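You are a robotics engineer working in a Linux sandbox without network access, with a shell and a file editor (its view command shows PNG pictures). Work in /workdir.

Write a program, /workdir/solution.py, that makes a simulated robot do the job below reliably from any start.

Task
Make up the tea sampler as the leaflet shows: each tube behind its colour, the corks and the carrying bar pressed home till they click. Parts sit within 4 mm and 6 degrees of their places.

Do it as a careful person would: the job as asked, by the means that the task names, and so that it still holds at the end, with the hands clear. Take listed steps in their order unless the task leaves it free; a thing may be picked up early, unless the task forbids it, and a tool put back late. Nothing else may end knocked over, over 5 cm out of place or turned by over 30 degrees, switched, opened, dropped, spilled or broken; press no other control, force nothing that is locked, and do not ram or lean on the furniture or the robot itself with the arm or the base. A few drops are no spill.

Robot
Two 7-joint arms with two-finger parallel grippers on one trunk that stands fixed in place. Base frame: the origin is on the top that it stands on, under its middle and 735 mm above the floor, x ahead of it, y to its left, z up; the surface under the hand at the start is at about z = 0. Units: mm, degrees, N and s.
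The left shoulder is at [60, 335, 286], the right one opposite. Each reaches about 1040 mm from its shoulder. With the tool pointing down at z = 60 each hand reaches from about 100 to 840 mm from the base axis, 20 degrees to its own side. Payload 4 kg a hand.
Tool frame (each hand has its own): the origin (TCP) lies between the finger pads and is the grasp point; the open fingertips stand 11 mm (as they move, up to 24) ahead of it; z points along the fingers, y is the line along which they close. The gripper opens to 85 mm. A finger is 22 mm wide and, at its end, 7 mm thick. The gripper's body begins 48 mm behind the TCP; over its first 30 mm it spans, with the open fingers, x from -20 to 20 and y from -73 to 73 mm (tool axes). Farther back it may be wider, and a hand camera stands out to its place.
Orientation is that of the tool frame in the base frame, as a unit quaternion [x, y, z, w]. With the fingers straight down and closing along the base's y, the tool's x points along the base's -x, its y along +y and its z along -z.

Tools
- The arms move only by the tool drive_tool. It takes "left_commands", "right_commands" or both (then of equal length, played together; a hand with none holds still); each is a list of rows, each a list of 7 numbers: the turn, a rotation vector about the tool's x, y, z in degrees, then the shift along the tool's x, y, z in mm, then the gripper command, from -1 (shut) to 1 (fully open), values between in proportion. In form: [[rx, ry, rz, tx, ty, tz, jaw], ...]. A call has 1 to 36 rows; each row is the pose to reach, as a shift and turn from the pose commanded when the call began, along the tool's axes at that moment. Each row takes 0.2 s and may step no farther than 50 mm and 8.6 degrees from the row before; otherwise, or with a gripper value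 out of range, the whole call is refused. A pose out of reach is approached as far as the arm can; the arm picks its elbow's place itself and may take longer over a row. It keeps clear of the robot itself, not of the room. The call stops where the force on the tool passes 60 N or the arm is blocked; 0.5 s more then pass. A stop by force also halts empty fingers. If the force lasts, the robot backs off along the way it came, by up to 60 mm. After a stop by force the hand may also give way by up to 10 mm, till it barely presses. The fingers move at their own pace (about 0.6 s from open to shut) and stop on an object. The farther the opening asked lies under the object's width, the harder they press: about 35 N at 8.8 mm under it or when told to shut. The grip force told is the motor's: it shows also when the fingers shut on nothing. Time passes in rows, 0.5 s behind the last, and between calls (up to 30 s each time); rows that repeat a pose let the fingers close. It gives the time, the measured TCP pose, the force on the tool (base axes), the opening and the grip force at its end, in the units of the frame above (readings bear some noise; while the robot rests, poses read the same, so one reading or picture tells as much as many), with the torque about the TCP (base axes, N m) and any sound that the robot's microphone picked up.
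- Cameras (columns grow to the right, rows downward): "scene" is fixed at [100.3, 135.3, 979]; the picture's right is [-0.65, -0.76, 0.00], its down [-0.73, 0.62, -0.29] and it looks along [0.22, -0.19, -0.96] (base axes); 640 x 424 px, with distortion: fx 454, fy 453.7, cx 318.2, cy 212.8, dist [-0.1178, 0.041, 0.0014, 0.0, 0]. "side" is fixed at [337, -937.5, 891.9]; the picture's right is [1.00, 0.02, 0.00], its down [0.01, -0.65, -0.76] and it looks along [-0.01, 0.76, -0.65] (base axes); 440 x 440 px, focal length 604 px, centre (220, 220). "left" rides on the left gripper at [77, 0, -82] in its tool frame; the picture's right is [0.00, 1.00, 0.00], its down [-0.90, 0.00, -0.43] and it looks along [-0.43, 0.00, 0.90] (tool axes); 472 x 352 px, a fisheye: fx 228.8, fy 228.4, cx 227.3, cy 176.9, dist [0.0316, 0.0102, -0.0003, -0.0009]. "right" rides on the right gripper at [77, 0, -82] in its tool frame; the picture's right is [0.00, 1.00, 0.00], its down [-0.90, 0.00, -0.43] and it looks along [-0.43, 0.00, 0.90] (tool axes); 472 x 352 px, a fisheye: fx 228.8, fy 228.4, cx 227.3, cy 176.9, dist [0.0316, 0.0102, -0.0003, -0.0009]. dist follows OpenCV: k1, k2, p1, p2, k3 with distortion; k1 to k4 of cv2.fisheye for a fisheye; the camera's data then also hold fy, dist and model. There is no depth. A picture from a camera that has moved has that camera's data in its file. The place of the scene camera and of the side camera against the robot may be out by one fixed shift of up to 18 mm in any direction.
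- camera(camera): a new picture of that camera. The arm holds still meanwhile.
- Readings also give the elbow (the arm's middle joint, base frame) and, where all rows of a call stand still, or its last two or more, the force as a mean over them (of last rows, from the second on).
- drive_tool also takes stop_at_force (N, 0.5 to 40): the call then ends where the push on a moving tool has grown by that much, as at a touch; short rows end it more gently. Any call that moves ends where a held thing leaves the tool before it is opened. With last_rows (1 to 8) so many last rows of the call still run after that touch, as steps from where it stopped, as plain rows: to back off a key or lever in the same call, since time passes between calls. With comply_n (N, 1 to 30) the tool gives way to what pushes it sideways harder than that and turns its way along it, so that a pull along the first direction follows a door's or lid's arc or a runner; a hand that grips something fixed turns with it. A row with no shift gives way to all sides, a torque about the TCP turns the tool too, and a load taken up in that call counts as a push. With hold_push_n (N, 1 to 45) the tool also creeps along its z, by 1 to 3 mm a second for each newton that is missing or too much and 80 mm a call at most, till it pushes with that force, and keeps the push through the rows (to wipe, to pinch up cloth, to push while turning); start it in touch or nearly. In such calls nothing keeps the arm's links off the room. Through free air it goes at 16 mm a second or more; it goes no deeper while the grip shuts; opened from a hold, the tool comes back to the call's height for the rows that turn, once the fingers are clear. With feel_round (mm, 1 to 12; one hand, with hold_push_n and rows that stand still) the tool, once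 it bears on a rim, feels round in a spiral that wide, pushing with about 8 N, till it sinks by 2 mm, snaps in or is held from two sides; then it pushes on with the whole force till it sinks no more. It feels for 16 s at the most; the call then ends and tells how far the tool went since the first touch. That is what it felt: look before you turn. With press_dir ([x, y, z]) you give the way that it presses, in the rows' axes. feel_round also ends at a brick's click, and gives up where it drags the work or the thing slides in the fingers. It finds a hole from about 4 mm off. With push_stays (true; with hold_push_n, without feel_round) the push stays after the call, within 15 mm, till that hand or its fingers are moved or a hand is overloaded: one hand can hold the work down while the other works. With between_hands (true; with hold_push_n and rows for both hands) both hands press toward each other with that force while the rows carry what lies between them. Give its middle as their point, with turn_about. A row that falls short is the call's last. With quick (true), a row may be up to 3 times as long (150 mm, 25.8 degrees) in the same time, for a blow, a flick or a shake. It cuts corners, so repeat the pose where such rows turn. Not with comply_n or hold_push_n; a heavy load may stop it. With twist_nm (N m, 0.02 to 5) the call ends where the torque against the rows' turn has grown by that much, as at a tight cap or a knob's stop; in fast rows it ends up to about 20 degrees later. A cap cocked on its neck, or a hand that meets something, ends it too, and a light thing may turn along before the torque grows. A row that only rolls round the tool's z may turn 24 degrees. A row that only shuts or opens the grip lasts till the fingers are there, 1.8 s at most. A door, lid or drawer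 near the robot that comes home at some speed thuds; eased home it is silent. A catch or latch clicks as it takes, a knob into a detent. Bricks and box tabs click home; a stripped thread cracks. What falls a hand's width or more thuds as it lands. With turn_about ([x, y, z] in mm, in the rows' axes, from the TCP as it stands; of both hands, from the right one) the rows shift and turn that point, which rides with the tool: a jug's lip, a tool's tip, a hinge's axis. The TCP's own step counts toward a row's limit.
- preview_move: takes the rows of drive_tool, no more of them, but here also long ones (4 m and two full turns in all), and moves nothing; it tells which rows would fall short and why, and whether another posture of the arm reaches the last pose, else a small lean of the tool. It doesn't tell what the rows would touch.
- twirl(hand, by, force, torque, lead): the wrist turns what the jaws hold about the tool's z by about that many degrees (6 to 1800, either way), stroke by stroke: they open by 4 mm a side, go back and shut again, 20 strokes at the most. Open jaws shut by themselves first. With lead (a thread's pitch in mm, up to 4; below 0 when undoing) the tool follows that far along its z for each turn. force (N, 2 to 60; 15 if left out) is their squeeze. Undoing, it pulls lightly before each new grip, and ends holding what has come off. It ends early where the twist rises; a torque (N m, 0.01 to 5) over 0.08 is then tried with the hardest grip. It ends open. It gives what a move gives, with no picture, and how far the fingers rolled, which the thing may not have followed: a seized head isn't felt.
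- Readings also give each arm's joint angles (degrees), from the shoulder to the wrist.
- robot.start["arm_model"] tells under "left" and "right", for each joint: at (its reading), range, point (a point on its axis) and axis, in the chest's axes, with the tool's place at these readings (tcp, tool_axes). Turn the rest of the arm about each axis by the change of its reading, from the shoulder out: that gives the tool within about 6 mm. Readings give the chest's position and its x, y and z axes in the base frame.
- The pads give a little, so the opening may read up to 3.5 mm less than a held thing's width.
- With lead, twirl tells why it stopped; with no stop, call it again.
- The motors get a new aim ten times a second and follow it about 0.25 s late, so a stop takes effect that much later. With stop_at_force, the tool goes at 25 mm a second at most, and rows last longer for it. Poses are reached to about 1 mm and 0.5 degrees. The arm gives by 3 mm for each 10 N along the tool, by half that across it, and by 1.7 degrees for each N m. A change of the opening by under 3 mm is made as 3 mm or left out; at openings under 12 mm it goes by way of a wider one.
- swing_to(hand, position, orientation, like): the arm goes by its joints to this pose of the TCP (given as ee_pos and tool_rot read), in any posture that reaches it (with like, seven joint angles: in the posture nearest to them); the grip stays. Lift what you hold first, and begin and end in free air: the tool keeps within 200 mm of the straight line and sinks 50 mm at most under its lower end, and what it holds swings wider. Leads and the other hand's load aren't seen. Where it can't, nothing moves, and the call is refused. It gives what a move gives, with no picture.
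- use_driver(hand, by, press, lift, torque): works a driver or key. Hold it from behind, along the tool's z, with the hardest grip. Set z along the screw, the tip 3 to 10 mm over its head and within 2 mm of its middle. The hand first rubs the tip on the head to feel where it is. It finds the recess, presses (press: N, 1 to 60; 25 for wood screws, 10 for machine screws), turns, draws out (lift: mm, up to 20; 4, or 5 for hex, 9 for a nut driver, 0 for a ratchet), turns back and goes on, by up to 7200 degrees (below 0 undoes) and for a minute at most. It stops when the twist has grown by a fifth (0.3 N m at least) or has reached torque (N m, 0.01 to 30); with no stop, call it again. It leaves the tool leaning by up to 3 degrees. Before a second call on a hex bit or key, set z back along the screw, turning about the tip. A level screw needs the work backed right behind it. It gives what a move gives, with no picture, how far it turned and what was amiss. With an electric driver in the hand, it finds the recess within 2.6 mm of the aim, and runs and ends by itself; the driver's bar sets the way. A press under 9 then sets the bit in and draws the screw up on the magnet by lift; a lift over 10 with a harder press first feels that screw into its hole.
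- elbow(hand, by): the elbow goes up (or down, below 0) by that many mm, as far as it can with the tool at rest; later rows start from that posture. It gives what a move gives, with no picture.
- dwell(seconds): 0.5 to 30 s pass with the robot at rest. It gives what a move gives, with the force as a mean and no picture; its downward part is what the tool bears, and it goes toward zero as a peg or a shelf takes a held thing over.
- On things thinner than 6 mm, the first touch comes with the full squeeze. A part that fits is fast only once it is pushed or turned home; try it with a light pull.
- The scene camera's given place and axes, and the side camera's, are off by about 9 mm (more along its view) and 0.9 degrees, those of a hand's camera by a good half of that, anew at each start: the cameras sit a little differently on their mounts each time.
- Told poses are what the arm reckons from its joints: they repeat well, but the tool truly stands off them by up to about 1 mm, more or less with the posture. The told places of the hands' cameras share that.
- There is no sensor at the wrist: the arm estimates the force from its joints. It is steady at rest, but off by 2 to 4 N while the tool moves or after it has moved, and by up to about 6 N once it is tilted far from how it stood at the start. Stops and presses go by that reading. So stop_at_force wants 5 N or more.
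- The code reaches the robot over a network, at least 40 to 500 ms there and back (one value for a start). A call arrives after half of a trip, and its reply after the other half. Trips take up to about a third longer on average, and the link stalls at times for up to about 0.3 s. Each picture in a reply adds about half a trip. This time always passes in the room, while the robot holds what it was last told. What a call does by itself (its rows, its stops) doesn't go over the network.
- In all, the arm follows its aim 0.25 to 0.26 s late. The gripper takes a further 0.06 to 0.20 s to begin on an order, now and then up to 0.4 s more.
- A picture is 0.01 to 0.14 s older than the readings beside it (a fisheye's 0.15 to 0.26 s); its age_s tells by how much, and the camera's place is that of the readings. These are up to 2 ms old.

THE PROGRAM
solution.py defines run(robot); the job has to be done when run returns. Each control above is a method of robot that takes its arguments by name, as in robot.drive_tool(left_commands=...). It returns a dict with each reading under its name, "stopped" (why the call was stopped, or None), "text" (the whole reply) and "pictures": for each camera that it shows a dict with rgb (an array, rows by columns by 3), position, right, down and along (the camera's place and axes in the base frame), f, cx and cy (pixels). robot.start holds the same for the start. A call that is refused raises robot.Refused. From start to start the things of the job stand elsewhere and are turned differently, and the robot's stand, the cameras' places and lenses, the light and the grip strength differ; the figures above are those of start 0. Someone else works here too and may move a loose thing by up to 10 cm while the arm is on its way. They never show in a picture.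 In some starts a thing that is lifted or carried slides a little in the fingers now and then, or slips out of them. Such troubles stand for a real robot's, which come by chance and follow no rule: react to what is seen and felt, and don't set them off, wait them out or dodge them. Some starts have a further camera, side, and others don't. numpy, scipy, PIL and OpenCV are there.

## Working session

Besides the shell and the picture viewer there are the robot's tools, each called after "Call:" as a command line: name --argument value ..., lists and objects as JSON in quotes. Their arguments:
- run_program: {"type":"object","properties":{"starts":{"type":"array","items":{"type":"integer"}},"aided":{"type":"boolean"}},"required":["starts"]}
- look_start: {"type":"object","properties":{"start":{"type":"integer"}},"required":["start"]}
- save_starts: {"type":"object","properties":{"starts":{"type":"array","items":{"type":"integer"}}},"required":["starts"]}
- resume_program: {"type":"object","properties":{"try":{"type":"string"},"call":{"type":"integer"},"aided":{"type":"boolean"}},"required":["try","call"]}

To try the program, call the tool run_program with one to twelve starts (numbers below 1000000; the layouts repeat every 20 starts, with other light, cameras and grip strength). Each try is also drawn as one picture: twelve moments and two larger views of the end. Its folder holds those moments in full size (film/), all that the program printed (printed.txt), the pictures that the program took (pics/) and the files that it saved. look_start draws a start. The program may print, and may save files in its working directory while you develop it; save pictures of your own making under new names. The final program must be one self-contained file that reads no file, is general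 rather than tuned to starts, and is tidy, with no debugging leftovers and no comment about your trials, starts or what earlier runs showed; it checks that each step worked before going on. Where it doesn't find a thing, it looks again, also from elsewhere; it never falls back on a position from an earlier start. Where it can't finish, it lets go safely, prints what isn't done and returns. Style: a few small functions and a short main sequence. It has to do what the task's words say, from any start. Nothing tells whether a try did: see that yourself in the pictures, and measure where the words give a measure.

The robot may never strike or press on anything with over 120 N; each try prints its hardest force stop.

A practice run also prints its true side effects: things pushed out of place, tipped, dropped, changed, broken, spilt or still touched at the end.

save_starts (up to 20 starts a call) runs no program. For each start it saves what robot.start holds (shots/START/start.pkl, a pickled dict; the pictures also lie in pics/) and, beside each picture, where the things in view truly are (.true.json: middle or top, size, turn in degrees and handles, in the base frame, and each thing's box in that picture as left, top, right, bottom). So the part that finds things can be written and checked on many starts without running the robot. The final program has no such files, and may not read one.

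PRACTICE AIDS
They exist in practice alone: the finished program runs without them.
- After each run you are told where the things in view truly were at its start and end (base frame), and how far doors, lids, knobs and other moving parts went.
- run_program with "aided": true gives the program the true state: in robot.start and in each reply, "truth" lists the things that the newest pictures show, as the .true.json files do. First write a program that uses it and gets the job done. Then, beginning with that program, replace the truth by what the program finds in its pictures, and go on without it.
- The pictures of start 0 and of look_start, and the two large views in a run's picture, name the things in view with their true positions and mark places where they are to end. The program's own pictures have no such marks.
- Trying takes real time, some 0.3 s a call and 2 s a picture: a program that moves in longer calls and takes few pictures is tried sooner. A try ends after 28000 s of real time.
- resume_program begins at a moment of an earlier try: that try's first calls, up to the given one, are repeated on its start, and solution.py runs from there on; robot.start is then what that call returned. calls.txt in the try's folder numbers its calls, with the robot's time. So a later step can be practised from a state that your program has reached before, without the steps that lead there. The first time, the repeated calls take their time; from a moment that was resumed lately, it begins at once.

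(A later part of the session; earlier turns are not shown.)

View /workdir/v/a.png

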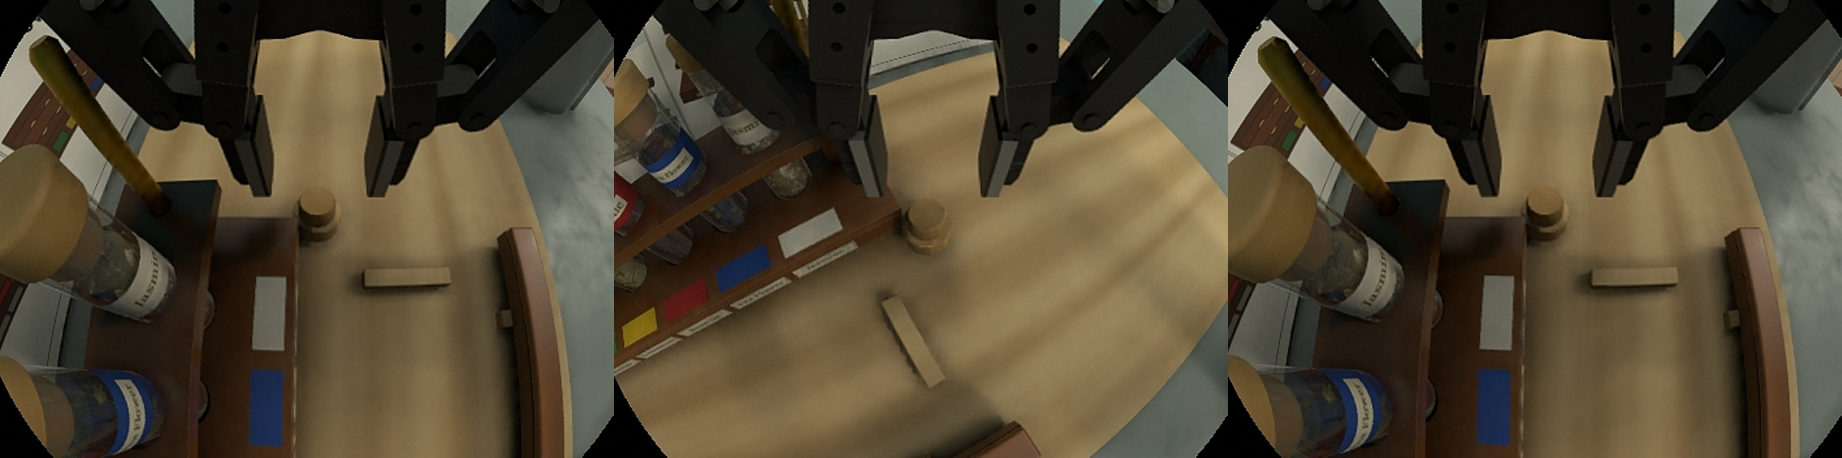

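```bash
cd /workdir && cat src/main.py
```

```text
"""Makes up the tea sampler: hole plate, five tubes, five corks, carrying bar.

Parts are found by matching their outlines to the edges in the hand cameras' pictures. Each
camera is first calibrated on the rack's colour labels. Units are mm, degrees and N.
"""
from collections import namedtuple
from contextlib import suppress
from itertools import product

import cv2
import numpy as np
from scipy import ndimage
from scipy.spatial.transform import Rotation

# The kit. A part's frame lies in the middle of its top, with y along its length; the rack's
# lies in its middle pocket, with the labels toward -x.
BOARD_Z, RACK_Z, POST_TOP_Z = 9.0, 33.0, 149.0
SLOTS = 43.0 * np.arange(-2, 3)
POST_Y, LABEL_X = 118.0, -39.0
BASE, ROW = (-7.3, 42.5, 135.0), (0.0, 0.0, POST_Y)     # blocks: middle x, half width, half length
FRONT, NEAR, LEFT, RIGHT = (-110, 0), (-170, 0), (-80, 260), (-80, -265)    # areas of the board
WALL_X = 17.6           # the middle of the plate's wall beside a hole
FINGER_REACH = 23.0     # the fingertips stand this far beyond the TCP
CLEAR_Z = 200.0         # an empty hand passes over everything at this height
SWING_Z = 240.0         # and at this one it may also sink, as when the arm changes its posture
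LEAST_REACH = 250.0     # the elbow can't fold the wrist nearer to the shoulder


class Setback(Exception):
    """A step didn't work."""


# ---------------------------------------------------------------- poses (4 x 4 matrices)

def motion(x=0.0, y=0.0, z=0.0, rx=0.0, ry=0.0, rz=0.0):
    pose = np.eye(4)
    pose[:3, :3] = Rotation.from_rotvec([rx, ry, rz], degrees=True).as_matrix()
    pose[:3, 3] = x, y, z
    return pose


def carry(pose, points):
    return np.asarray(points) @ pose[:3, :3].T + pose[:3, 3]


def between(a, b):
    return np.linalg.inv(a) @ b


def change(a, b):
    """The arguments of the motion that leads from one pose to another."""
    step = between(a, b)
    return np.r_[step[:3, 3], Rotation.from_matrix(step[:3, :3]).as_rotvec(degrees=True)]


def heading(pose):
    return np.degrees(np.arctan2(-pose[0, 1], pose[1, 1]))


def leans(pose):
    return abs(pose[2, 0]) > np.sin(np.radians(8))


def level(pose, z, x=0.0, y=0.0, turn=0.0):
    """An upright pose at height z, shifted and turned in the plane of the given one."""
    return motion(*pose[:2, 3], z, rz=heading(pose)) @ motion(x, y, rz=turn)


# ---------------------------------------------------------------- outlines: rows of point and direction

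def line(a, b, gap):
    a, b = np.array(a, float), np.array(b, float)
    length = np.linalg.norm(b - a)
    count = max(3, int(length / gap))
    along = (np.arange(count)[:, None] + 1) / (count + 1)
    return np.hstack([a + along * (b - a), np.tile((b - a) / length, (count, 1))])


def box(x, y, z, width, length, gap_across, gap_along):
    corners = [(x + i * width / 2, y + j * length / 2, z) for i, j in ((1, 1), (-1, 1), (-1, -1), (1, -1))]
    return np.vstack([line(corners[k - 1], corners[k], gap_across if k % 2 else gap_along) for k in range(4)])


def ring(y, z, radius, count):
    a = np.arange(count) * 2 * np.pi / count
    return np.column_stack([radius * np.cos(a), y + radius * np.sin(a), 0 * a + z, -np.sin(a), np.cos(a), 0 * a])


def labels_outline(eye):
    return np.vstack([box(LABEL_X, y, 0, 14.4, 34.4, 3, 3) for y in SLOTS])


def plate_outline(eye):
    return np.vstack([box(0, 0, 0, 44, 260, 6, 6)] + [ring(y, 0, 13.3, 28) for y in SLOTS]
                     + [ring(y, 0, 4.5, 10) for y in (-POST_Y, POST_Y)])


def tube_outline(eye):
    """The two edges of the colour band, as far as they face the eye; from right above, the rim too."""
    band = np.vstack([ring(0, z, 12.7, 40) for z in (-24, -42)])
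    facing = ((eye[:2] - band[:, :2]) * band[:, :2]).sum(1) > 0
    return band[facing] if facing.any() else np.vstack([band, ring(0, 0, 12.3, 40)])


def cork_outline(eye):
    return ring(0, -1, 12.9, 36)


def lying_cork_outline(eye):
    return np.vstack([box(-6, 0, -9, 14, 27, 2, 2), box(7, 0, -12, 12, 20, 2, 2)])


def cork_sketch(attitude, eye):
    """The rims and flanks of a turned cork that an eye sees, drawn on the level plane through its middle."""
    sight = eye @ attitude[:3, :3]
    side = np.array([-sight[1], sight[0]]) / np.hypot(*sight[:2])
    rims = [ring(0, z, radius, 30) for z, radius in ((12.2, 12.6), (-1, 13.4), (-1.2, 10.4), (-13, 9))]
    flanks = [line((*radius * side, z), (*radius * side, z - 13), 2.5)
              for z, radius in ((13, 13.2), (13, -13.2), (0, 10.1), (0, -10.1))]
    rows = np.vstack(rims + flanks)
    x, y, z = (rows[:, :3] + np.linspace(0.005, 0.1, 20)[:, None, None] * (sight - rows[:, :3])).T
    rows = rows[~np.any((abs(z) < 12) & (np.hypot(x, y) < np.where(z > -0.5, 12.5, 9.3)), 1)]
    rays = (carry(attitude, rows[:, :3] + k * rows[:, 3:]) - eye for k in (0, 0.1))
    a, b = ((eye - ray * eye[2] / ray[:, 2:]) * [1, 1, 0] for ray in rays)
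    return np.hstack([a, (b - a) / np.linalg.norm(b - a, axis=1, keepdims=True)])


def bar_outline(eye):
    return box(0, 0, -1.2, 17.8, 259.2, 1.5, 6)


def sockets_outline(eye):
    return np.vstack([ring(y, 0, 4, 12) for y in (-POST_Y, POST_Y)])


# match: the least score that counts as seen. width, opening: of the fingers on it and round it.
# depth: from top to foot. grip: the TCP above the top. rest_z, seat_z: the top as laid out and
# when home. entry_z: where the foot meets its place. areas: where to look, the likeliest first.
Part = namedtuple("Part", "name outline match long clicks width opening depth grip rest_z entry_z seat_z areas")
PLATE = Part("hole plate", plate_outline, 0.5, True, False, 44, 53, 8, 9, 25, POST_TOP_Z, 75, [FRONT])
TUBE = Part("tube", tube_outline, 0.3, False, False, 25, 39, 95, 1, 104, 75, 122, [LEFT])
CORK = Part("cork", cork_outline, 0.42, False, True, 27, 40, 26, 10, 35, 122, 136, [RIGHT, FRONT])
BAR = Part("carrying bar", bar_outline, 0.55, True, True, 18, 32, 17, 9, 34, POST_TOP_Z, 155.5, [NEAR, RIGHT])

# Other holds, for parts that have fallen.
PLATE_BY_WALL = PLATE._replace(width=9.5, opening=24)      # one finger goes into the middle hole
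LYING_CORK = CORK._replace(outline=lying_cork_outline, width=29, opening=46, grip=5)
CORK_BY_PLUG = CORK._replace(width=20, grip=12)
BAR_BY_EDGE = BAR._replace(grip=18.5)


# ---------------------------------------------------------------- seeing

def camera_pose(picture):
    pose = motion(*picture["position"])
    pose[:3, :3] = Rotation.from_matrix(np.column_stack([picture[k] for k in ("right", "down", "along")])).as_matrix()
    return pose


class View:
    """A picture from a hand's camera, with the hand's pose and opening at that moment."""

    def __init__(self, picture, hand):
        self.lens, self.rgb = picture, picture["rgb"].astype(np.float32)
        self.camera, self.mount, self.opening = hand.camera, hand.mount, hand.width
        self.hand = camera_pose(picture) @ np.linalg.inv(hand.camera)
        self.hand[:3, 3] = hand.pose[:3, 3]

    @property
    def pose(self):
        return self.hand @ self.camera @ motion(*self.mount)

    def project(self, points):
        q = carry(np.linalg.inv(self.pose), points)
        off_axis = np.hypot(q[..., 0], q[..., 1]) + 1e-9
        angle = np.arctan2(off_axis, q[..., 2])
        gain = angle * np.polyval([*self.lens["dist"][::-1], 1], angle ** 2) / off_axis
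        return np.stack([self.lens["cx"] + self.lens["f"] * gain * q[..., 0],
                         self.lens["cy"] + self.lens["fy"] * gain * q[..., 1]], -1)

    def visible(self, points):
        """Which points lie in the picture and not behind the gripper."""
        pixels = self.project(points)
        seen = np.all((pixels > 5) & (pixels < np.array(self.rgb.shape[1::-1]) - 6), -1)
        seen &= np.linalg.norm(pixels - [self.lens["cx"], self.lens["cy"]], axis=-1) < 1.04 * self.lens["f"]
        eye = between(self.hand, self.pose)[:3, 3]
        rays = carry(np.linalg.inv(self.hand), points) - eye
        for x in (-12, 0, 12):
            share = (x - eye[0]) / np.maximum(rays[..., 0], 1e-6)
            aside = abs(eye[1] + share * rays[..., 1]) - self.opening / 2
            up = eye[2] + share * rays[..., 2] + 25.5 - 12 * (self.opening / 85) ** 2
            finger = (up > 0) & (aside > -1) & (aside < 11 + 1.2 * np.maximum(up - 20, 0))
            seen &= ~((share < 1) & (finger | (up > 72)))
        return seen

    def colours(self, pixels):
        return np.stack([ndimage.map_coordinates(self.rgb[..., c], [pixels[..., 1], pixels[..., 0]], order=1)
                         for c in range(3)], -1)

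    def edge_field(self, grid):
        """Edges on a grid of points, as complex numbers: twice their direction, and of size 1 if clear."""
        flat = cv2.remap(np.log(self.rgb + 25), self.project(grid).astype(np.float32), None, cv2.INTER_LINEAR)
        flat = cv2.GaussianBlur(flat, None, 0.8)
        slope = np.gradient(flat, axis=0) + 1j * np.gradient(flat, axis=1)
        return self.visible(grid) * (slope ** 2).sum(-1) / ((abs(slope) ** 2).sum(-1) + 0.025 ** 2)

    def trace(self, outline, pose, reach):
        """Outline points with an edge within reach, its pixels and normals, and how many were tried."""
        rows = outline(between(pose, self.pose)[:3, 3])
        rows = rows[self.visible(carry(pose, rows[:, :3]))]
        pixels = self.project(carry(pose, rows[:, :3]))
        along = self.project(carry(pose, rows[:, :3] + 0.1 * rows[:, 3:])) - pixels
        along /= np.linalg.norm(along, axis=1, keepdims=True) + 1e-12
        normal = along[:, ::-1] * [1, -1]
        steps = np.arange(-reach - 1, reach + 1.1, 0.5)
        across = pixels[:, None] + normal[:, None] * steps[:, None]
        profile = np.log(sum(self.colours(across + k * along[:, None]) for k in (-1, 0, 1)) / 3 + 60)
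        slope = np.linalg.norm(ndimage.gaussian_filter1d(profile, 1.2, 1, order=1, mode="nearest"), axis=2)
        peak = np.argmax(slope[:, 2:-2], 1) + 2
        a, b, c = (slope[np.arange(len(peak)), peak + k] for k in (-1, 0, 1))
        offset = steps[peak] + 0.25 * (a - c) / np.minimum(a - 2 * b + c, -1e-9)
        found = (b >= a) & (b >= c) & (b > 0.01)
        return rows[found, :3], (pixels + normal * offset[:, None])[found], normal[found], len(rows)


def search(views, outline, around, span, turns=(0,), count=1, cell=1.0):
    """The best places for an outline within span (x, y) of a pose and level with it, with scores."""
    rows = outline(np.array([0.0, 0.0, 1e4]))
    half = int(np.linalg.norm(rows[:, :2], axis=1).max() / cell) + 2
    xs, ys = (cell * np.arange(-int(s / cell) - half, int(s / cell) + half + 1) for s in span)
    grid = np.stack(np.meshgrid(xs, ys, [0.0], indexing="ij"), -1)[:, :, 0]
    scores = np.zeros((len(turns), len(xs), len(ys)), np.float32)
    for z in np.unique(rows[:, 2]):
        field = sum(view.edge_field(carry(around, grid + [0, 0, z])) for view in views) / len(views)
        layer = rows[rows[:, 2] == z]
        for score, turn in zip(scores, turns):
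            spin = np.exp(1j * np.radians(turn))
            spots = (layer[:, 0] + 1j * layer[:, 1]) * spin / cell + half * (1 + 1j)
            kernel = np.zeros((2 * half + 1,) * 2, complex)
            np.add.at(kernel, (np.rint(spots.real).astype(int), np.rint(spots.imag).astype(int)),
                      -((layer[:, 3] + 1j * layer[:, 4]) * spin) ** 2 / len(rows))
            for side in (np.real, np.imag):
                score += cv2.filter2D(np.float32(side(field)), -1, np.float32(side(kernel)))
    scores, grid = scores[:, half:-half, half:-half], grid[half:-half, half:-half]
    places = []
    for _ in range(count):
        k, i, j = np.unravel_index(np.argmax(scores), scores.shape)
        places.append((around @ motion(*grid[i, j], rz=turns[k]), float(scores[k, i, j])))
        scores[:, np.linalg.norm(grid - grid[i, j], axis=-1) < 26] = -1
    return places


def solve(misfit, start, slack, tolerance):
    """Robust least squares. Each unknown is held to zero within about its slack; no slack fixes it."""
    slack, x = np.array(slack, float), np.array(start, float)
    free = np.flatnonzero(slack)
    hold = slack[free] ** -2.0
    for _ in range(4):
        errors = misfit(x)
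        slopes = np.column_stack([(misfit(x + 1e-3 * np.eye(len(x))[k]) - errors) / 1e-3 for k in free])
        weighted = slopes.T / (1 + (errors / tolerance) ** 2)
        x[free] -= np.linalg.solve(weighted @ slopes + np.diag(hold), weighted @ errors + hold * x[free])
    return x


def edge_errors(views, traces, pose):
    return np.concatenate([((view.project(carry(pose, points)) - pixels) * normals).sum(1)
                           for view, (points, pixels, normals, _) in zip(views, traces)])


def refine(views, outline, pose, slack):
    """Fits a pose to the edges, with slack on its own axes. Also gives the share of the outline that fits."""
    shift = np.zeros(6)
    for reach in (3, 2, 2):
        traces = [view.trace(outline, pose @ motion(*shift), reach) for view in views]
        shift = solve(lambda x: edge_errors(views, traces, pose @ motion(*x)), shift, slack, reach / 5)
    pose = pose @ motion(*shift)
    return pose, np.sum(abs(edge_errors(views, traces, pose)) < 0.7) / max(30, sum(trace[3] for trace in traces))


def locate(views, outline, around, span, slack, turns=(0,), lifts=(0,), rolls=(0,), cell=1.0):
    """The outline's exact pose near a guess, and its score."""
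    places = [search(views, outline, around @ motion(z=lift, ry=roll), span, turns, cell=cell)[0]
              for lift, roll in product(lifts, rolls)]
    pose, score = max(places, key=lambda place: place[1])
    return refine(views, outline, pose, slack)[0], score


def cork_posture(view, guess):
    """A cork's lean (0 if upright, 180 on its head), its level pose with x along it, and the score."""
    middle = guess @ motion(z=-CORK.depth / 2)
    eye = between(middle, view.pose)[:3, 3]
    fits = []
    for lean, turn in [(0, 0), (180, 0), *product((71, 94), range(0, 360, 15))]:
        sketch = cork_sketch(motion(rz=turn) @ motion(ry=-lean), eye)
        pose, score = search([view], lambda _: sketch, middle, (14, 14), cell=0.55)[0]
        fits.append((lean, level(pose, guess[2, 3], turn=turn), score))
    return max(fits, key=lambda fit: fit[2])


def tints(view, points):
    """Colours apart from their brightness."""
    logs = np.log(view.colours(view.project(points)) + 12)
    return logs - logs.mean(-1, keepdims=True)


def slot_by_colour(view, tube, label_tints):
    """The slot whose label has the colour of the tube's band, or None."""
    eye = between(tube, view.pose)[:2, 3]
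    band = np.vstack([ring(0, z, 12.7, 40)[:, :3] for z in (-29, -33, -37)])
    band = band[band[:, :2] @ eye > 0.7 * 12.7 * np.linalg.norm(eye)]
    gaps = np.percentile(np.linalg.norm(tints(view, carry(tube, band))[:, None] - label_tints, axis=2), 35, axis=0)
    return SLOTS[np.argmin(gaps)] if gaps.min() < 0.3 else None
< truncated lines 315-481 >
...)) < 1) > 0.8
    hand.rack = racks[0]
    hand.label_tints = np.array([np.median([tints(view, carry(hand.rack, box(LABEL_X, y, 0, 7, 24, 2, 2)[:, :3]))
                                            for view in views], axis=(0, 1)) for y in SLOTS])
    return fits


def refind_rack(hand, clear=CLEAR_Z):
    for x, y in ((-130, 0), (20, 60), (-60, -60)):
        goal = hand.aim.copy()
        goal[:3, 3] = level(hand.rack, 320, x, y)[:3, 3]
        hand.travel(goal, clear=clear)
        rack = sight_rack(hand.look(), hand.rack, (150, 150))
        if rack is not None:
            hand.rack = rack
            return
    raise Setback("the rack can't be seen")


def look_at_rack(hand, spot, clear=CLEAR_Z):
    """Takes a picture from a pose in the rack's frame, and brings the rack's pose up to date with it."""
    for _ in range(2):
        for aside in (0, 45):
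            hand.travel(level(hand.rack, 0) @ spot @ motion(aside, 0, aside), clear=clear)
            view = hand.look()
            rack, share = refine([view], labels_outline, hand.rack, [3, 3, 0, 0, 0, 0.3])
            if share > 0.6:
                hand.rack = rack
                return view
        refind_rack(hand, clear)
    raise Setback("the rack's labels don't show")


def prepare(hand, rack):
    hand.rack = rack
    for _ in range(3):
        if calibrate(hand):
            return
        refind_rack(hand)
    raise Setback(f"the {hand.side} camera can't be calibrated")


def gap_to(rack, block, points):
    """How near points come to a block of the rack, seen from above."""
    beyond = abs(carry(np.linalg.inv(rack), points)[..., :2] - [block[0], 0]) - block[1:]
    return np.linalg.norm(np.maximum(beyond, 0), axis=-1).min()


def find(hand, part, attempt):
    """All loose parts of a kind, the clearest first. Further attempts look from elsewhere, and more widely."""
    x, y, z = ((70, 0, 240), (40, -50, 260), (100, 50, 280))[attempt % 3]
    places = []
    for middle in part.areas[:attempt + 1]:
        area, views = level(hand.rack, part.rest_z, *middle), []
        for turn in (hand.turn / 2, hand.turn):
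            hand.travel(level(area, z, x, y, turn), opening=85)
            views.append(hand.look())
        if part.long:
            places += search(views, part.outline, area, (130, 140), np.arange(-84, 85, 1.5), 4, cell=1.5)
        else:
            places += search(views, part.outline, area, (160, 170), range(0, 360, 15) if part is LYING_CORK else [0], 12)
    places.sort(key=lambda place: -place[1])
    return [pose for pose, score in places if score > 0.85 * part.match and gap_to(hand.rack, BASE, pose[:3, 3]) > 5]


# ---------------------------------------------------------------- handling the parts

def grasp_of(part, pose, grip):
    grasp = pose @ motion(z=part.grip) @ grip
    return grasp @ motion(z=max(0, BOARD_Z + FINGER_REACH - grasp[2, 3]))


def viewpoint(hand, part, pose, grip):
    """Where the hand looks at a tube or a cork before it grips it."""
    back = -0.25 * carry(grip, hand.wrist)
    return motion(z=40) @ grasp_of(part, pose @ motion(*back[:2]), grip)


def room_at_cork(hand, pose, grip, others):
    """How far the fingers, the gripper and the camera stay from other corks and from the rack."""
    grasp = grasp_of(CORK, pose, grip)
    fingers = carry(grasp, [(x, y, -15) for x in (-8, 0, 8) for y in (-25, 25)])
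    bulk = [carry(at, [(-77, 0, 82), (0, -35, 60), (0, 35, 60), (0, -20, 10), (0, 20, 10), (0, 0, 110)])
            for at in (grasp, viewpoint(hand, CORK, pose, grip))]
    gaps = [np.linalg.norm(fingers[:, :2] - other[:2, 3], axis=1).min() - 20 for other in others]
    return min(*gaps, 6, gap_to(hand.rack, BASE, fingers) - 6, gap_to(hand.rack, ROW, bulk) - 40)


def choose_grip(hand, part, pose, others=(), attempt=0):
    """The hand's turn and tilt on a part: as upright as the arm's reach and the neighbours allow."""
    def cost(turn, tilt):
        grip = motion(rz=turn) @ motion(ry=tilt)
        cramp = max(0, LEAST_REACH - hand.reach(grasp_of(part, pose, grip)))
        room = 0 if part is TUBE else room_at_cork(hand, pose, grip, others)
        askew = (turn + 90) % 180 - 90 if part is LYING_CORK else heading(pose) + turn - hand.turn
        return abs(tilt) + abs(askew) / 6 + 5 * cramp - 4 * room

    if part.long:
        return motion(rz=hand.turn)
    if part is TUBE:
        grips = product((90, 75, 60), range(-20, 21, 5))
    else:
        turns = [turn for turn in range(-360, 181, 30) if -175 < heading(pose) + turn < 10]
        grips = product(turns, range(0, 26, 5))
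    grips = sorted(grips, key=lambda grip: cost(*grip))
    turns = list(dict.fromkeys(turn for turn, _ in grips))
    turn, tilt = next(grip for grip in grips if grip[0] == turns[attempt % 3 if part is CORK else 0])
    return motion(rz=turn) @ motion(ry=tilt)


def inspect(hand, part, pose, grip):
    """Looks at a part from just above it. Gives its exact pose, or None if it isn't there, and the pictures."""
    if part.long:
        views = []
        for y, z in ((0, CLEAR_Z), (25, pose[2, 3] + 55)):
            hand.travel(level(pose, z, 0, y) @ grip, part.opening)
            views.append(hand.look())
        roll = 45 if part is PLATE else 0
        pose, score = locate(views, part.outline, pose, (10, 10), [5, 5, 3, 1, roll / 5, 2], turns=range(-2, 3),
                             lifts=range(-8, 17, 4), rolls=range(-roll, roll + 1, 15))
        pose = pose if leans(pose) else level(pose, pose[2, 3])
    else:
        hand.travel(viewpoint(hand, part, pose, grip), part.opening)
        views = [hand.look()]
        pose, score = locate(views, part.outline, pose, (4, 4), [5, 5, 0, 0, 0, 0])
        if part is CORK and cork_posture(views[0], pose)[0]:
            return None, views
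    return pose if score > part.match else None, views


def pick(hand, part, pose, grip):
    """Grips and lifts a part. Gives its pose in the hand, with the fingers closing along its x."""
    grasp = grasp_of(part, pose, grip)
    hand.creep(grasp @ motion(z=26), part.opening)
    hand.move(grasp, step=5, stop_at_force=8)
    if hand.pose[2, 3] > grasp[2, 3] + 4:
        raise Setback("the fingers didn't get down to it")
    hand.move(opening=0)
    if not -4.5 < hand.width - part.width < 3:
        hand.move(opening=part.opening)
        raise Setback("the fingers missed it")
    held = between(hand.pose, pose @ motion(rz=heading(grip) - hand.turn if part is CORK else 0))
    held[1, 3] = between(grasp, pose)[1, 3]
    hand.held_width, hand.taken_at = hand.width, grasp
    hand.move(motion(z=30) @ hand.aim, step=15)
    return held


def carrying_height(part):
    return max(CLEAR_Z, POST_TOP_Z + 18 + part.depth + part.grip)


def see_held(view, part, held):
    """The part's pose in the hand, as it may have slid. Of the bar too little shows to tell."""
    if part is BAR:
        return held
    span, slack = ((2, 6), [1, 3, 3, 2, 0, 1]) if part is PLATE else ((0, 0), [1, 0, 3, 0, 0, 0])
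    pose, _ = locate([view], part.outline, view.hand @ held, span, slack, lifts=range(2, -11, -2))
    return between(view.hand, pose)


def line_up(hand, part, held, slot):
    """Sees the part and the rack in one picture. Gives the part's pose in the hand."""
    z = max(CLEAR_Z - part.grip, part.entry_z + 20 + part.depth)
    spot = motion(-130 - held[1, 3] if part.long else 0, slot, z) @ np.linalg.inv(held)
    return see_held(look_at_rack(hand, spot, carrying_height(part)), part, held)


def enter(hand, part, held, place):
    """Sets the held part's foot gently into the hole at a place. Tells whether it went in."""
    mouth = level(place, part.entry_z + part.depth) @ np.linalg.inv(held)
    hand.rise(mouth[2, 3] + 10)
    hand.move(motion(z=hand.aim[2, 3] - mouth[2, 3]) @ mouth)
    hand.move(motion(z=9) @ mouth, step=5, stop_at_force=8)
    if not hand.adrift:
        hand.move(motion(z=-5) @ mouth, step=0.8, stop_at_force=5)
    if hand.adrift and part is PLATE:
        held = see_held(hand.look(), part, held)
    return (hand.pose @ held)[2, 3] < part.entry_z + part.depth - 3


def insert(hand, part, held, slot):
    """Lowers the held part to its seat. Where it lands on the rim, it tries again a little beside."""
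    for x, y in ((0, 0), (0, -1.5), (0, 1.5), (-1.5, 0), (1.5, 0), (0, -3), (0, 3)):
        held = line_up(hand, part, held, slot)
        if enter(hand, part, held, level(hand.rack, 0, x, slot + y)):
            hand.move(motion(z=part.seat_z - 8 - (hand.aim @ held)[2, 3]) @ hand.aim, step=4, stop_at_force=8)
            if (hand.pose @ held)[2, 3] > part.seat_z + 3:
                held = see_held(hand.look(), part, held)
            if (hand.pose @ held)[2, 3] < part.seat_z + 4:
                return
    raise Setback("it doesn't go in")


def press(hand):
    """Pushes harder and harder till it clicks."""
    for force in (12, 18, 24, 30, 38):
        if not hand.clicked:
            hand.push(force)
    return hand.clicked


def is_in_place(hand, part, slot):
    """Whether the part shows in its place, from above or else from a second side."""
    for x, y in ((0, 0), (-15, -20 * np.sign(hand.turn))):
        view = look_at_rack(hand, motion(x, slot + y, CLEAR_Z + 30 * part.long, rz=hand.turn))
        place = level(hand.rack, part.seat_z, 0, slot)
        pose, score = locate([view], part.outline, place, (2, 2), [1, 1, 0, 0, 0, 0])
        if part is TUBE:
            if slot_by_colour(view, pose, hand.label_tints) == slot:
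                return True
        elif score > 0.9 * part.match:
            return True
    return False


def tamp(hand, part, slot):
    """Presses a part that lies in its place with the shut fingers. Tells whether it clicked."""
    top = level(hand.rack, part.seat_z + FINGER_REACH, 0, slot, hand.turn)
    hand.travel(motion(z=20) @ top, opening=0)
    hand.move(motion(z=-6) @ top, step=3, stop_at_force=8)
    return press(hand)


def put_back(hand, part):
    """Sets a part that is still held down where it was taken, or else on what lies under it."""
    for _ in range(3):
        with suppress(Setback):
            if hand.held_width:
                hand.travel(motion(z=30) @ hand.taken_at, clear=carrying_height(part))
                hand.move(motion(z=-3) @ hand.taken_at, step=4, stop_at_force=8)
                hand.let_go()
    if hand.held_width:
        hand.move(motion(z=BOARD_Z - hand.aim[2, 3]) @ hand.aim, step=8, stop_at_force=8)
        hand.let_go()


def tip_over(hand, part, pose, grip):
    """Gives a fallen part a quarter turn: it is set down so far tilted that it drops onto its next side."""
    pick(hand, part, pose, grip)
    tilt = motion(rz=-150) @ motion(rx=-53) if part.long else motion(rz=-90) @ motion(ry=68)
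    down = level(hand.rack, BOARD_Z + 14, *RIGHT) @ tilt @ motion(z=FINGER_REACH)
    hand.travel(motion(z=16) @ down)
    hand.move(motion(z=-8) @ down, step=2, stop_at_force=6)
    hand.move(opening=hand.width + 6, rest=2)
    hand.move(hand.aim @ motion(z=30), step=6)
    hand.move(level(hand.aim, SWING_Z))
    raise Setback("it lay the wrong way up and has been given a quarter turn")


def turn_fallen_cork(hand, guesses, attempt):
    for guess in guesses:
        hand.travel(viewpoint(hand, CORK, guess, choose_grip(hand, CORK, guess, attempt=attempt)), CORK.opening)
        lean, pose, score = cork_posture(hand.look(), guess)
        if lean and score > 0.45:
            part = CORK_BY_PLUG if lean == 180 else LYING_CORK
            grip = choose_grip(hand, part, pose)
            hand.travel(viewpoint(hand, part, pose, grip), part.opening)
            tip_over(hand, part, pose, grip)


def pick_bar(hand, pose, grip, views):
    """Picks the bar if its sockets face down. On its side it feels a millimetre narrower."""
    if search(views, sockets_outline, pose, (4, 4))[0][1] < 0.5:
        held = pick(hand, BAR, pose, grip)
        if hand.width > (BAR.width + BAR.depth) / 2:
            return held
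        put_back(hand, BAR)
    tip_over(hand, BAR_BY_EDGE, pose, grip)


def fetch(hand, part, free, attempt):
    """Finds and lifts a part of a kind. Gives its pose in the hand and the free slot that it belongs in."""
    found = find(hand, part, attempt)
    for guess in found[:3]:
        grip = choose_grip(hand, part, guess, [other for other in found[:len(free)] if other is not guess], attempt)
        pose, views = inspect(hand, part, guess, grip)
        if pose is not None:
            slot = slot_by_colour(views[0], pose, hand.label_tints) if part is TUBE else free[0]
            if part is PLATE and (leans(pose) or attempt > 1):
                part, grip = PLATE_BY_WALL, motion(WALL_X * (-1) ** attempt) @ grip
            if slot in free:
                return pick_bar(hand, pose, grip, views) if part is BAR else pick(hand, part, pose, grip), slot
    if part is CORK and attempt:
        turn_fallen_cork(hand, found[:2] + find(hand, LYING_CORK, attempt)[:3], attempt)
    raise Setback("none is in sight")


def fit_one(hand, part, free, attempt):
    """One attempt at one part. Gives the slot that it is home in, or None."""
    slot, hand.clicked = None, False
    try:
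        held, slot = fetch(hand, part, free, attempt)
        insert(hand, part, held, slot)
        if part.clicks and not press(hand):
            raise Setback("it doesn't click")
        hand.let_go()
    except Setback as setback:
        print(f"{part.name}: {setback}")
        put_back(hand, part)
    if slot is None or not is_in_place(hand, part, slot):
        return None
    if part.clicks and not (hand.clicked or tamp(hand, part, slot)):
        print(f"Not sure: a {part.name} is in its place and was pressed, but didn't click.")
    return slot


def fit_all(hand, part, slots):
    free = list(slots)
    while free:
        attempts = (fit_one(hand, part, free, attempt) for attempt in range(14))
        slot = next((slot for slot in attempts if slot is not None), None)
        if slot is None:
            raise Setback(f"no success with the {part.name}")
        free.remove(slot)


def run(robot):
    left, right = Hand(robot, "left", 90), Hand(robot, "right", -90)
    to_do = [(right, PLATE, [0]), (left, TUBE, SLOTS), (right, CORK, SLOTS), (right, BAR, [0])]
    try:
        left.rise(360)
        right.rise(360)
        left.rack = right.rack = find_rack(left, right)
        left.park()
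        while to_do:
            hand, part, slots = to_do[0]
            if hand.label_tints is None:
                prepare(hand, right.rack)
            fit_all(hand, part, slots)
            to_do.pop(0)
            if not to_do or to_do[0][0] is not hand:
                hand.park()
        print("All parts are in their places.")
    except Setback as setback:
        print(f"Stopped ({setback}). Not done: {', '.join(part.name for _, part, _ in to_do)}.")
        for hand in (left, right):
            with suppress(Setback):
                hand.rise(300)
```

```bash
cd /workdir && cat build.sh && cat src/debug.py && cat x4.py && cat x3.py && ls . src runs
```

```text
#!/bin/bash
cd /workdir; if [ "$1" = final ]; then cp src/main.py solution.py; else cat src/main.py src/debug.py $2 > solution.py; fi; python3 -m py_compile solution.py


# ---- development logging (not part of the final program)
import pickle as _pk, inspect as _in, traceback as _tb
np.set_printoptions(precision=2,suppress=True,linewidth=200)
_log=open('log.txt','w'); _n=[0,0]; _truth=[None]
def _w(*a): print(*a,file=_log,flush=True)
def _six(p): return np.r_[p[:3,3],Rotation.from_matrix(p[:3,:3]).as_rotvec(degrees=True)]
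def _who():
    return [f.function for f in _in.stack(0)[2:] if f.function not in('call','push','look_at_rack','move','creep','rise','travel','look','<genexpr>','_call','_look','_f','_move','swing')][0]
_c0=Hand.call
def _call(self,control,**a):
    _n[1]+=1
    r=_c0(self,control,**a); s=self.side
    if control=='camera':
        _truth[0]=r.get('truth'); return r
    extra=[l[:260].replace('the force on the tool changed by as much as was asked; the commanded pose now lies on the row\'s line, as far along as the tool got','touch') for l in r['text'].split('\n') if not l.startswith(('left_','right_','chest','time_s')) and 'joints allow a turn' not in l]
    g={k:v for k,v in a.items() if k in('stop_at_force','hold_push_n','feel_round')}
    _w(f"#{_n[1]} {r['time_s']} {s[0]} {_who()} {control if control!='drive_tool' else ''}",g or '',r[s+'_ee_pos'],'F',r[s+'_contact_force'],'w',r[s+'_grip_width'],r[s+'_gripper_force'],'el',np.round(r[s+'_elbow']).astype(int),'j',' '.join(f'{a:.0f}' for a in r[s+'_joint angles']),extra or '')
    return r
Hand.call=_call
_m0=Hand.move
def _move(self,goal=None,*a,**k):
    _m0(self,goal,*a,**k)
    if goal is not None and _who() in ('enter',): _w('       err',(self.pose-goal)[:3,3],change(goal,self.pose)[3:])
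Hand.move=_move
_l0=Hand.look
def _look(self):
    v=_l0(self); _n[0]+=1; name=f'{_n[0]:03d}_{self.side[0]}_{_who()}'
    _pk.dump(dict(pic=v.lens,p=v.hand[:3,3],camera=self.camera,mount=self.mount.copy(),width=self.width,rack=self.rack,truth=_truth[0],tints=self.label_tints),open(name+'.pkl','wb'))
    _w(f'#{_n[1]} PIC',name); return v
Hand.look=_look
def _wrap(name,show):
    f0=globals()[name]
    def _f(*a,**k):
        r=f0(*a,**k); _w('   ',name,show(r,*a,**k)); return r
    globals()[name]=_f
def _near(p):
    c=[t for t in (_truth[0] or []) if 'board' not in t['name'] and 'leaflet' not in t['name']]
    if not c: return ''
    t=min(c,key=lambda t:np.linalg.norm(np.array([*t['centre'][:2],t['foot_top_z'][1]])-p[:3,3]))
    return f"TRUE {t['name']} d {p[:3,3]-np.array([*t['centre'][:2],t['foot_top_z'][1]])} yaw {t['yaw']} tilt {t['tilt']}"
_wrap('locate',lambda r,v,o,around,*a,**k:f"{o.__name__} {_six(r[0])} score {r[1]:.2f} d {_six(between(around,r[0]))} {_near(r[0]) if o is not labels_outline else ''}")
_wrap('search',lambda r,v,o,*a,**k:' '.join(f"({p[0,3]:.0f},{p[1,3]:.0f}):{s:.2f}" for p,s in r) if len(r)>1 else '')
_s1=search
def search(v,o,around,span,turns=(0,),count=1,cell=1.0):
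    return (_s1 if count>1 else _s1.__closure__[0].cell_contents)(v,o,around,span,turns,count,cell=cell)
_wrap('calibrate',lambda r,h:f"{r} rack {_six(h.rack)} mount {h.mount}")
_wrap('pick',lambda r,h,part,p,g:f"{part.name} held {_six(r)}")
_wrap('see_held',lambda r,v,part,held:f"{part.name} slid {_six(between(held,r))}")
def _gaps(view,tube,label_tints):
    eye = between(tube, view.pose)[:2, 3]
    band = np.vstack([ring(0, z, 12.7, 40)[:, :3] for z in (-29, -33, -37)])
    band = band[band[:, :2] @ eye > 0.7 * 12.7 * np.linalg.norm(eye)]
    return np.percentile(np.linalg.norm(tints(view, carry(tube, band))[:, None] - label_tints, axis=2), 35, axis=0)
_wrap('slot_by_colour',lambda r,*a:f"{r} {_gaps(*a)}")
_wrap('enter',lambda r,h,part,held,place:f"{part.name} {r} off {between(level(place,part.entry_z+part.depth),h.pose@held)[:3,3]} clicked {h.clicked}")
_wrap('cork_posture',lambda r,*a:f'lean {r[0]} {_six(r[1])[[0,1,5]]} score {r[2]:.2f} {_near(r[1])}')
_wrap('choose_grip',lambda r,h,part,p,*a,**k:f'turn {heading(r):.0f} tilt {np.degrees(np.arcsin(-r[2,0])):.0f} reach {h.reach(grasp_of(part,p,r)):.0f}')
_wrap('press',lambda r,h:f'{r}')
_wrap('look_at_rack',lambda r,h,*a:f"rack {_six(h.rack)[[0,1,5]]} share {refine([r],labels_outline,h.rack,[3,3,0,0,0,.3])[1]:.2f}")
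_wrap('is_in_place',lambda r,h,part,slot:f"{part.name} {slot} {r}")
_p0=print
def print(*a,**k):
    _p0(*a,**k)
    if 'file' not in k: _w('PRINT',*a)
_r0=run
def run(robot):
    _pk.dump(dict(robot.start),open('start.pkl','wb'))
    _r0(robot)


import random as _rd
def _st(robot,name):
    T=[t for t in robot.camera(camera='right')['truth']+robot.camera(camera='scene')['truth'] if t['name']==name and t['centre'][2]<100]
    return (T[0]['centre'],T[0]['tilt']) if T else None
def run(robot):
    _rd.seed(SEED)
    hand = Hand(robot, "right", -90)
    hand.travel(motion(330,-30,300,rz=-45),85)
    prepare(hand,sight_rack(hand.look(),motion(400),(250,350)))
    for k in range(DROPS):
        for attempt in range(1,12):
            try:
                held,slot=fetch(hand,CORK,[0],attempt); _w('RES got',attempt,_st(robot,'cork')); break
            except Setback as e: put_back(hand,CORK); _w('RES  ',attempt,str(e)[:28],_st(robot,'cork'))
        else: return
        hand.rise(150)
        at=level(hand.rack,_rd.uniform(70,170),_rd.uniform(-130,-30),_rd.uniform(-300,-180),_rd.uniform(-100,-30))@motion(ry=_rd.uniform(20,60))
        with suppress(Setback): hand.move(at)
        hand.let_go(); hand.adrift=True; hand.move(level(hand.aim,250)); _w('RES dropped',_st(robot,'cork'))
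SEED,DROPS=1,9


def _st(robot,name):
    T=[t for t in robot.camera(camera='right')['truth']+robot.camera(camera='scene')['truth'] if t['name']==name and t['centre'][2]<60]
    return T[0]
def tip(hand, part, pose, grip,roll,op):
    pick(hand, part, pose, grip); w=hand.width
    tilt = motion(rz=-150) @ motion(rx=-roll)
    down = level(hand.rack, BOARD_Z + 14, *RIGHT) @ tilt @ motion(z=FINGER_REACH)
    hand.travel(motion(z=16) @ down,clear=90 if pose[1,3]<-150 else 200)
    hand.move(motion(z=-8) @ down, step=2, stop_at_force=6); z=hand.pose[2,3]
    hand.move(opening=hand.width + op, rest=2)
    hand.move(hand.aim @ motion(z=30), step=6)
    hand.move(level(hand.aim, SWING_Z))
    return w,z
def run(robot):
    hand = Hand(robot, "right", -90)
    hand.travel(motion(330,-30,300,rz=-45),85)
    prepare(hand,sight_rack(hand.look(),motion(400),(250,350)))
    guess=find(hand,BAR,0)[0]; t0=_st(robot,'carrying bar')
    for roll,g,op in [(53,19,6)]*5+[(53,17.5,6)]*4+[(56,20,6)]*4+[(50,18,6)]*4+[(56,19,3.5)]*4:
        try:
            grip=choose_grip(hand,BAR,guess); pose,views=inspect(hand,BAR,guess,grip)
            holes=search(views, sockets_outline, pose, (4, 4))[0][1]
            w,z=tip(hand,BAR._replace(grip=g),pose,grip,roll,op)
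            t=_st(robot,'carrying bar'); _w('RES',roll,g,op,'top',round(pose[2,3],1),t0['foot_top_z'][1],'holes %.2f'%holes,'w',w,'z',z,t0['tilt'],'->',t['tilt'],t['centre'],t['yaw'])
        except Setback as e: _w('RES',roll,g,e); put_back(hand,BAR); hand.rise(240); t=_st(robot,'carrying bar')
        guess=motion(*t['centre'][:2],34,rz=-60); t0=t
.:
__pycache__
al.py
base.py
build.sh
cal.pkl
cal0.pkl
corkexp.py
corkexp2.py
corkstat.py
drop.py
elb.py
fallen.py
gripmap.py
heldstat.py
heldstat2.py
heldstat3.py
lf.py
mont.py
moved.py
o1.py
o10.py
o2.py
o3.py
o4.py
o5.py
o6.py
o7.py
o8.py
o9.py
off.py
offl.py
p3.py
p4.py
p5.py
p6.py
p7.py
p8.py
p9.py
pics
posture.pkl
posture.py
posture2.py
res.py
rs.sh
runs
shares.py
shots
solution.py
src
start0
summ.py
t1.py
t2.py
t3.py
truth.py
v
vis0.py
x.py
x1.py
x2.py
x3.py
x4.py

runs:
002_start5
003_start0
004_start0
005_start0
006_start0
007_start0
008_start0
008_start1
008_start10
008_start16
008_start2
008_start3
008_start5
008_start8
009_start8
010_start8
011_start8
012_start0
012_start8
013_start0
013_start11
013_start16
013_start5
013_start6
013_start9
014_start9
015_start9
016_start9
017_start9
018_start9
019_start16
019_start17
019_start2
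019_start4
019_start6
019_start9
020_start12
020_start13
020_start14
020_start15
020_start18
020_start19
020_start21
020_start23
020_start25
020_start28
020_start37
020_start7
021_start40
021_start41
021_start42
021_start43
021_start44
021_start48
022_start28
022_start29
022_start30
022_start31
022_start36
022_start49
022_start50
022_start56
022_start57
022_start65
022_start68
022_start77
023_start60
023_start76
023_start88
023_start97
024_start60
024_start76
024_start88
024_start97
025_start60
025_start81
025_start88
025_start97
026_start100
026_start101
026_start105
026_start106
026_start108
026_start109
026_start110
026_start111
026_start116
026_start117
026_start128
026_start129
027_start102
027_start103
027_start104
027_start107
027_start110
027_start112
027_start113
027_start114
027_start115
027_start118
027_start119
027_start129
028_start130
028_start131
028_start132
028_start133
028_start134
028_start135
028_start136
028_start137
028_start138
028_start139
028_start140
028_start141
029_start200
029_start201
029_start202
029_start203
029_start204
029_start205
029_start206
029_start208
029_start210
029_start211
030_start131
031_start131
032_start131
033_start131
034_start131

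src:
a_vision.py
debug.py
main.py
main_v1.py
main_v2.py
main_v3.py
main_v4.py
```

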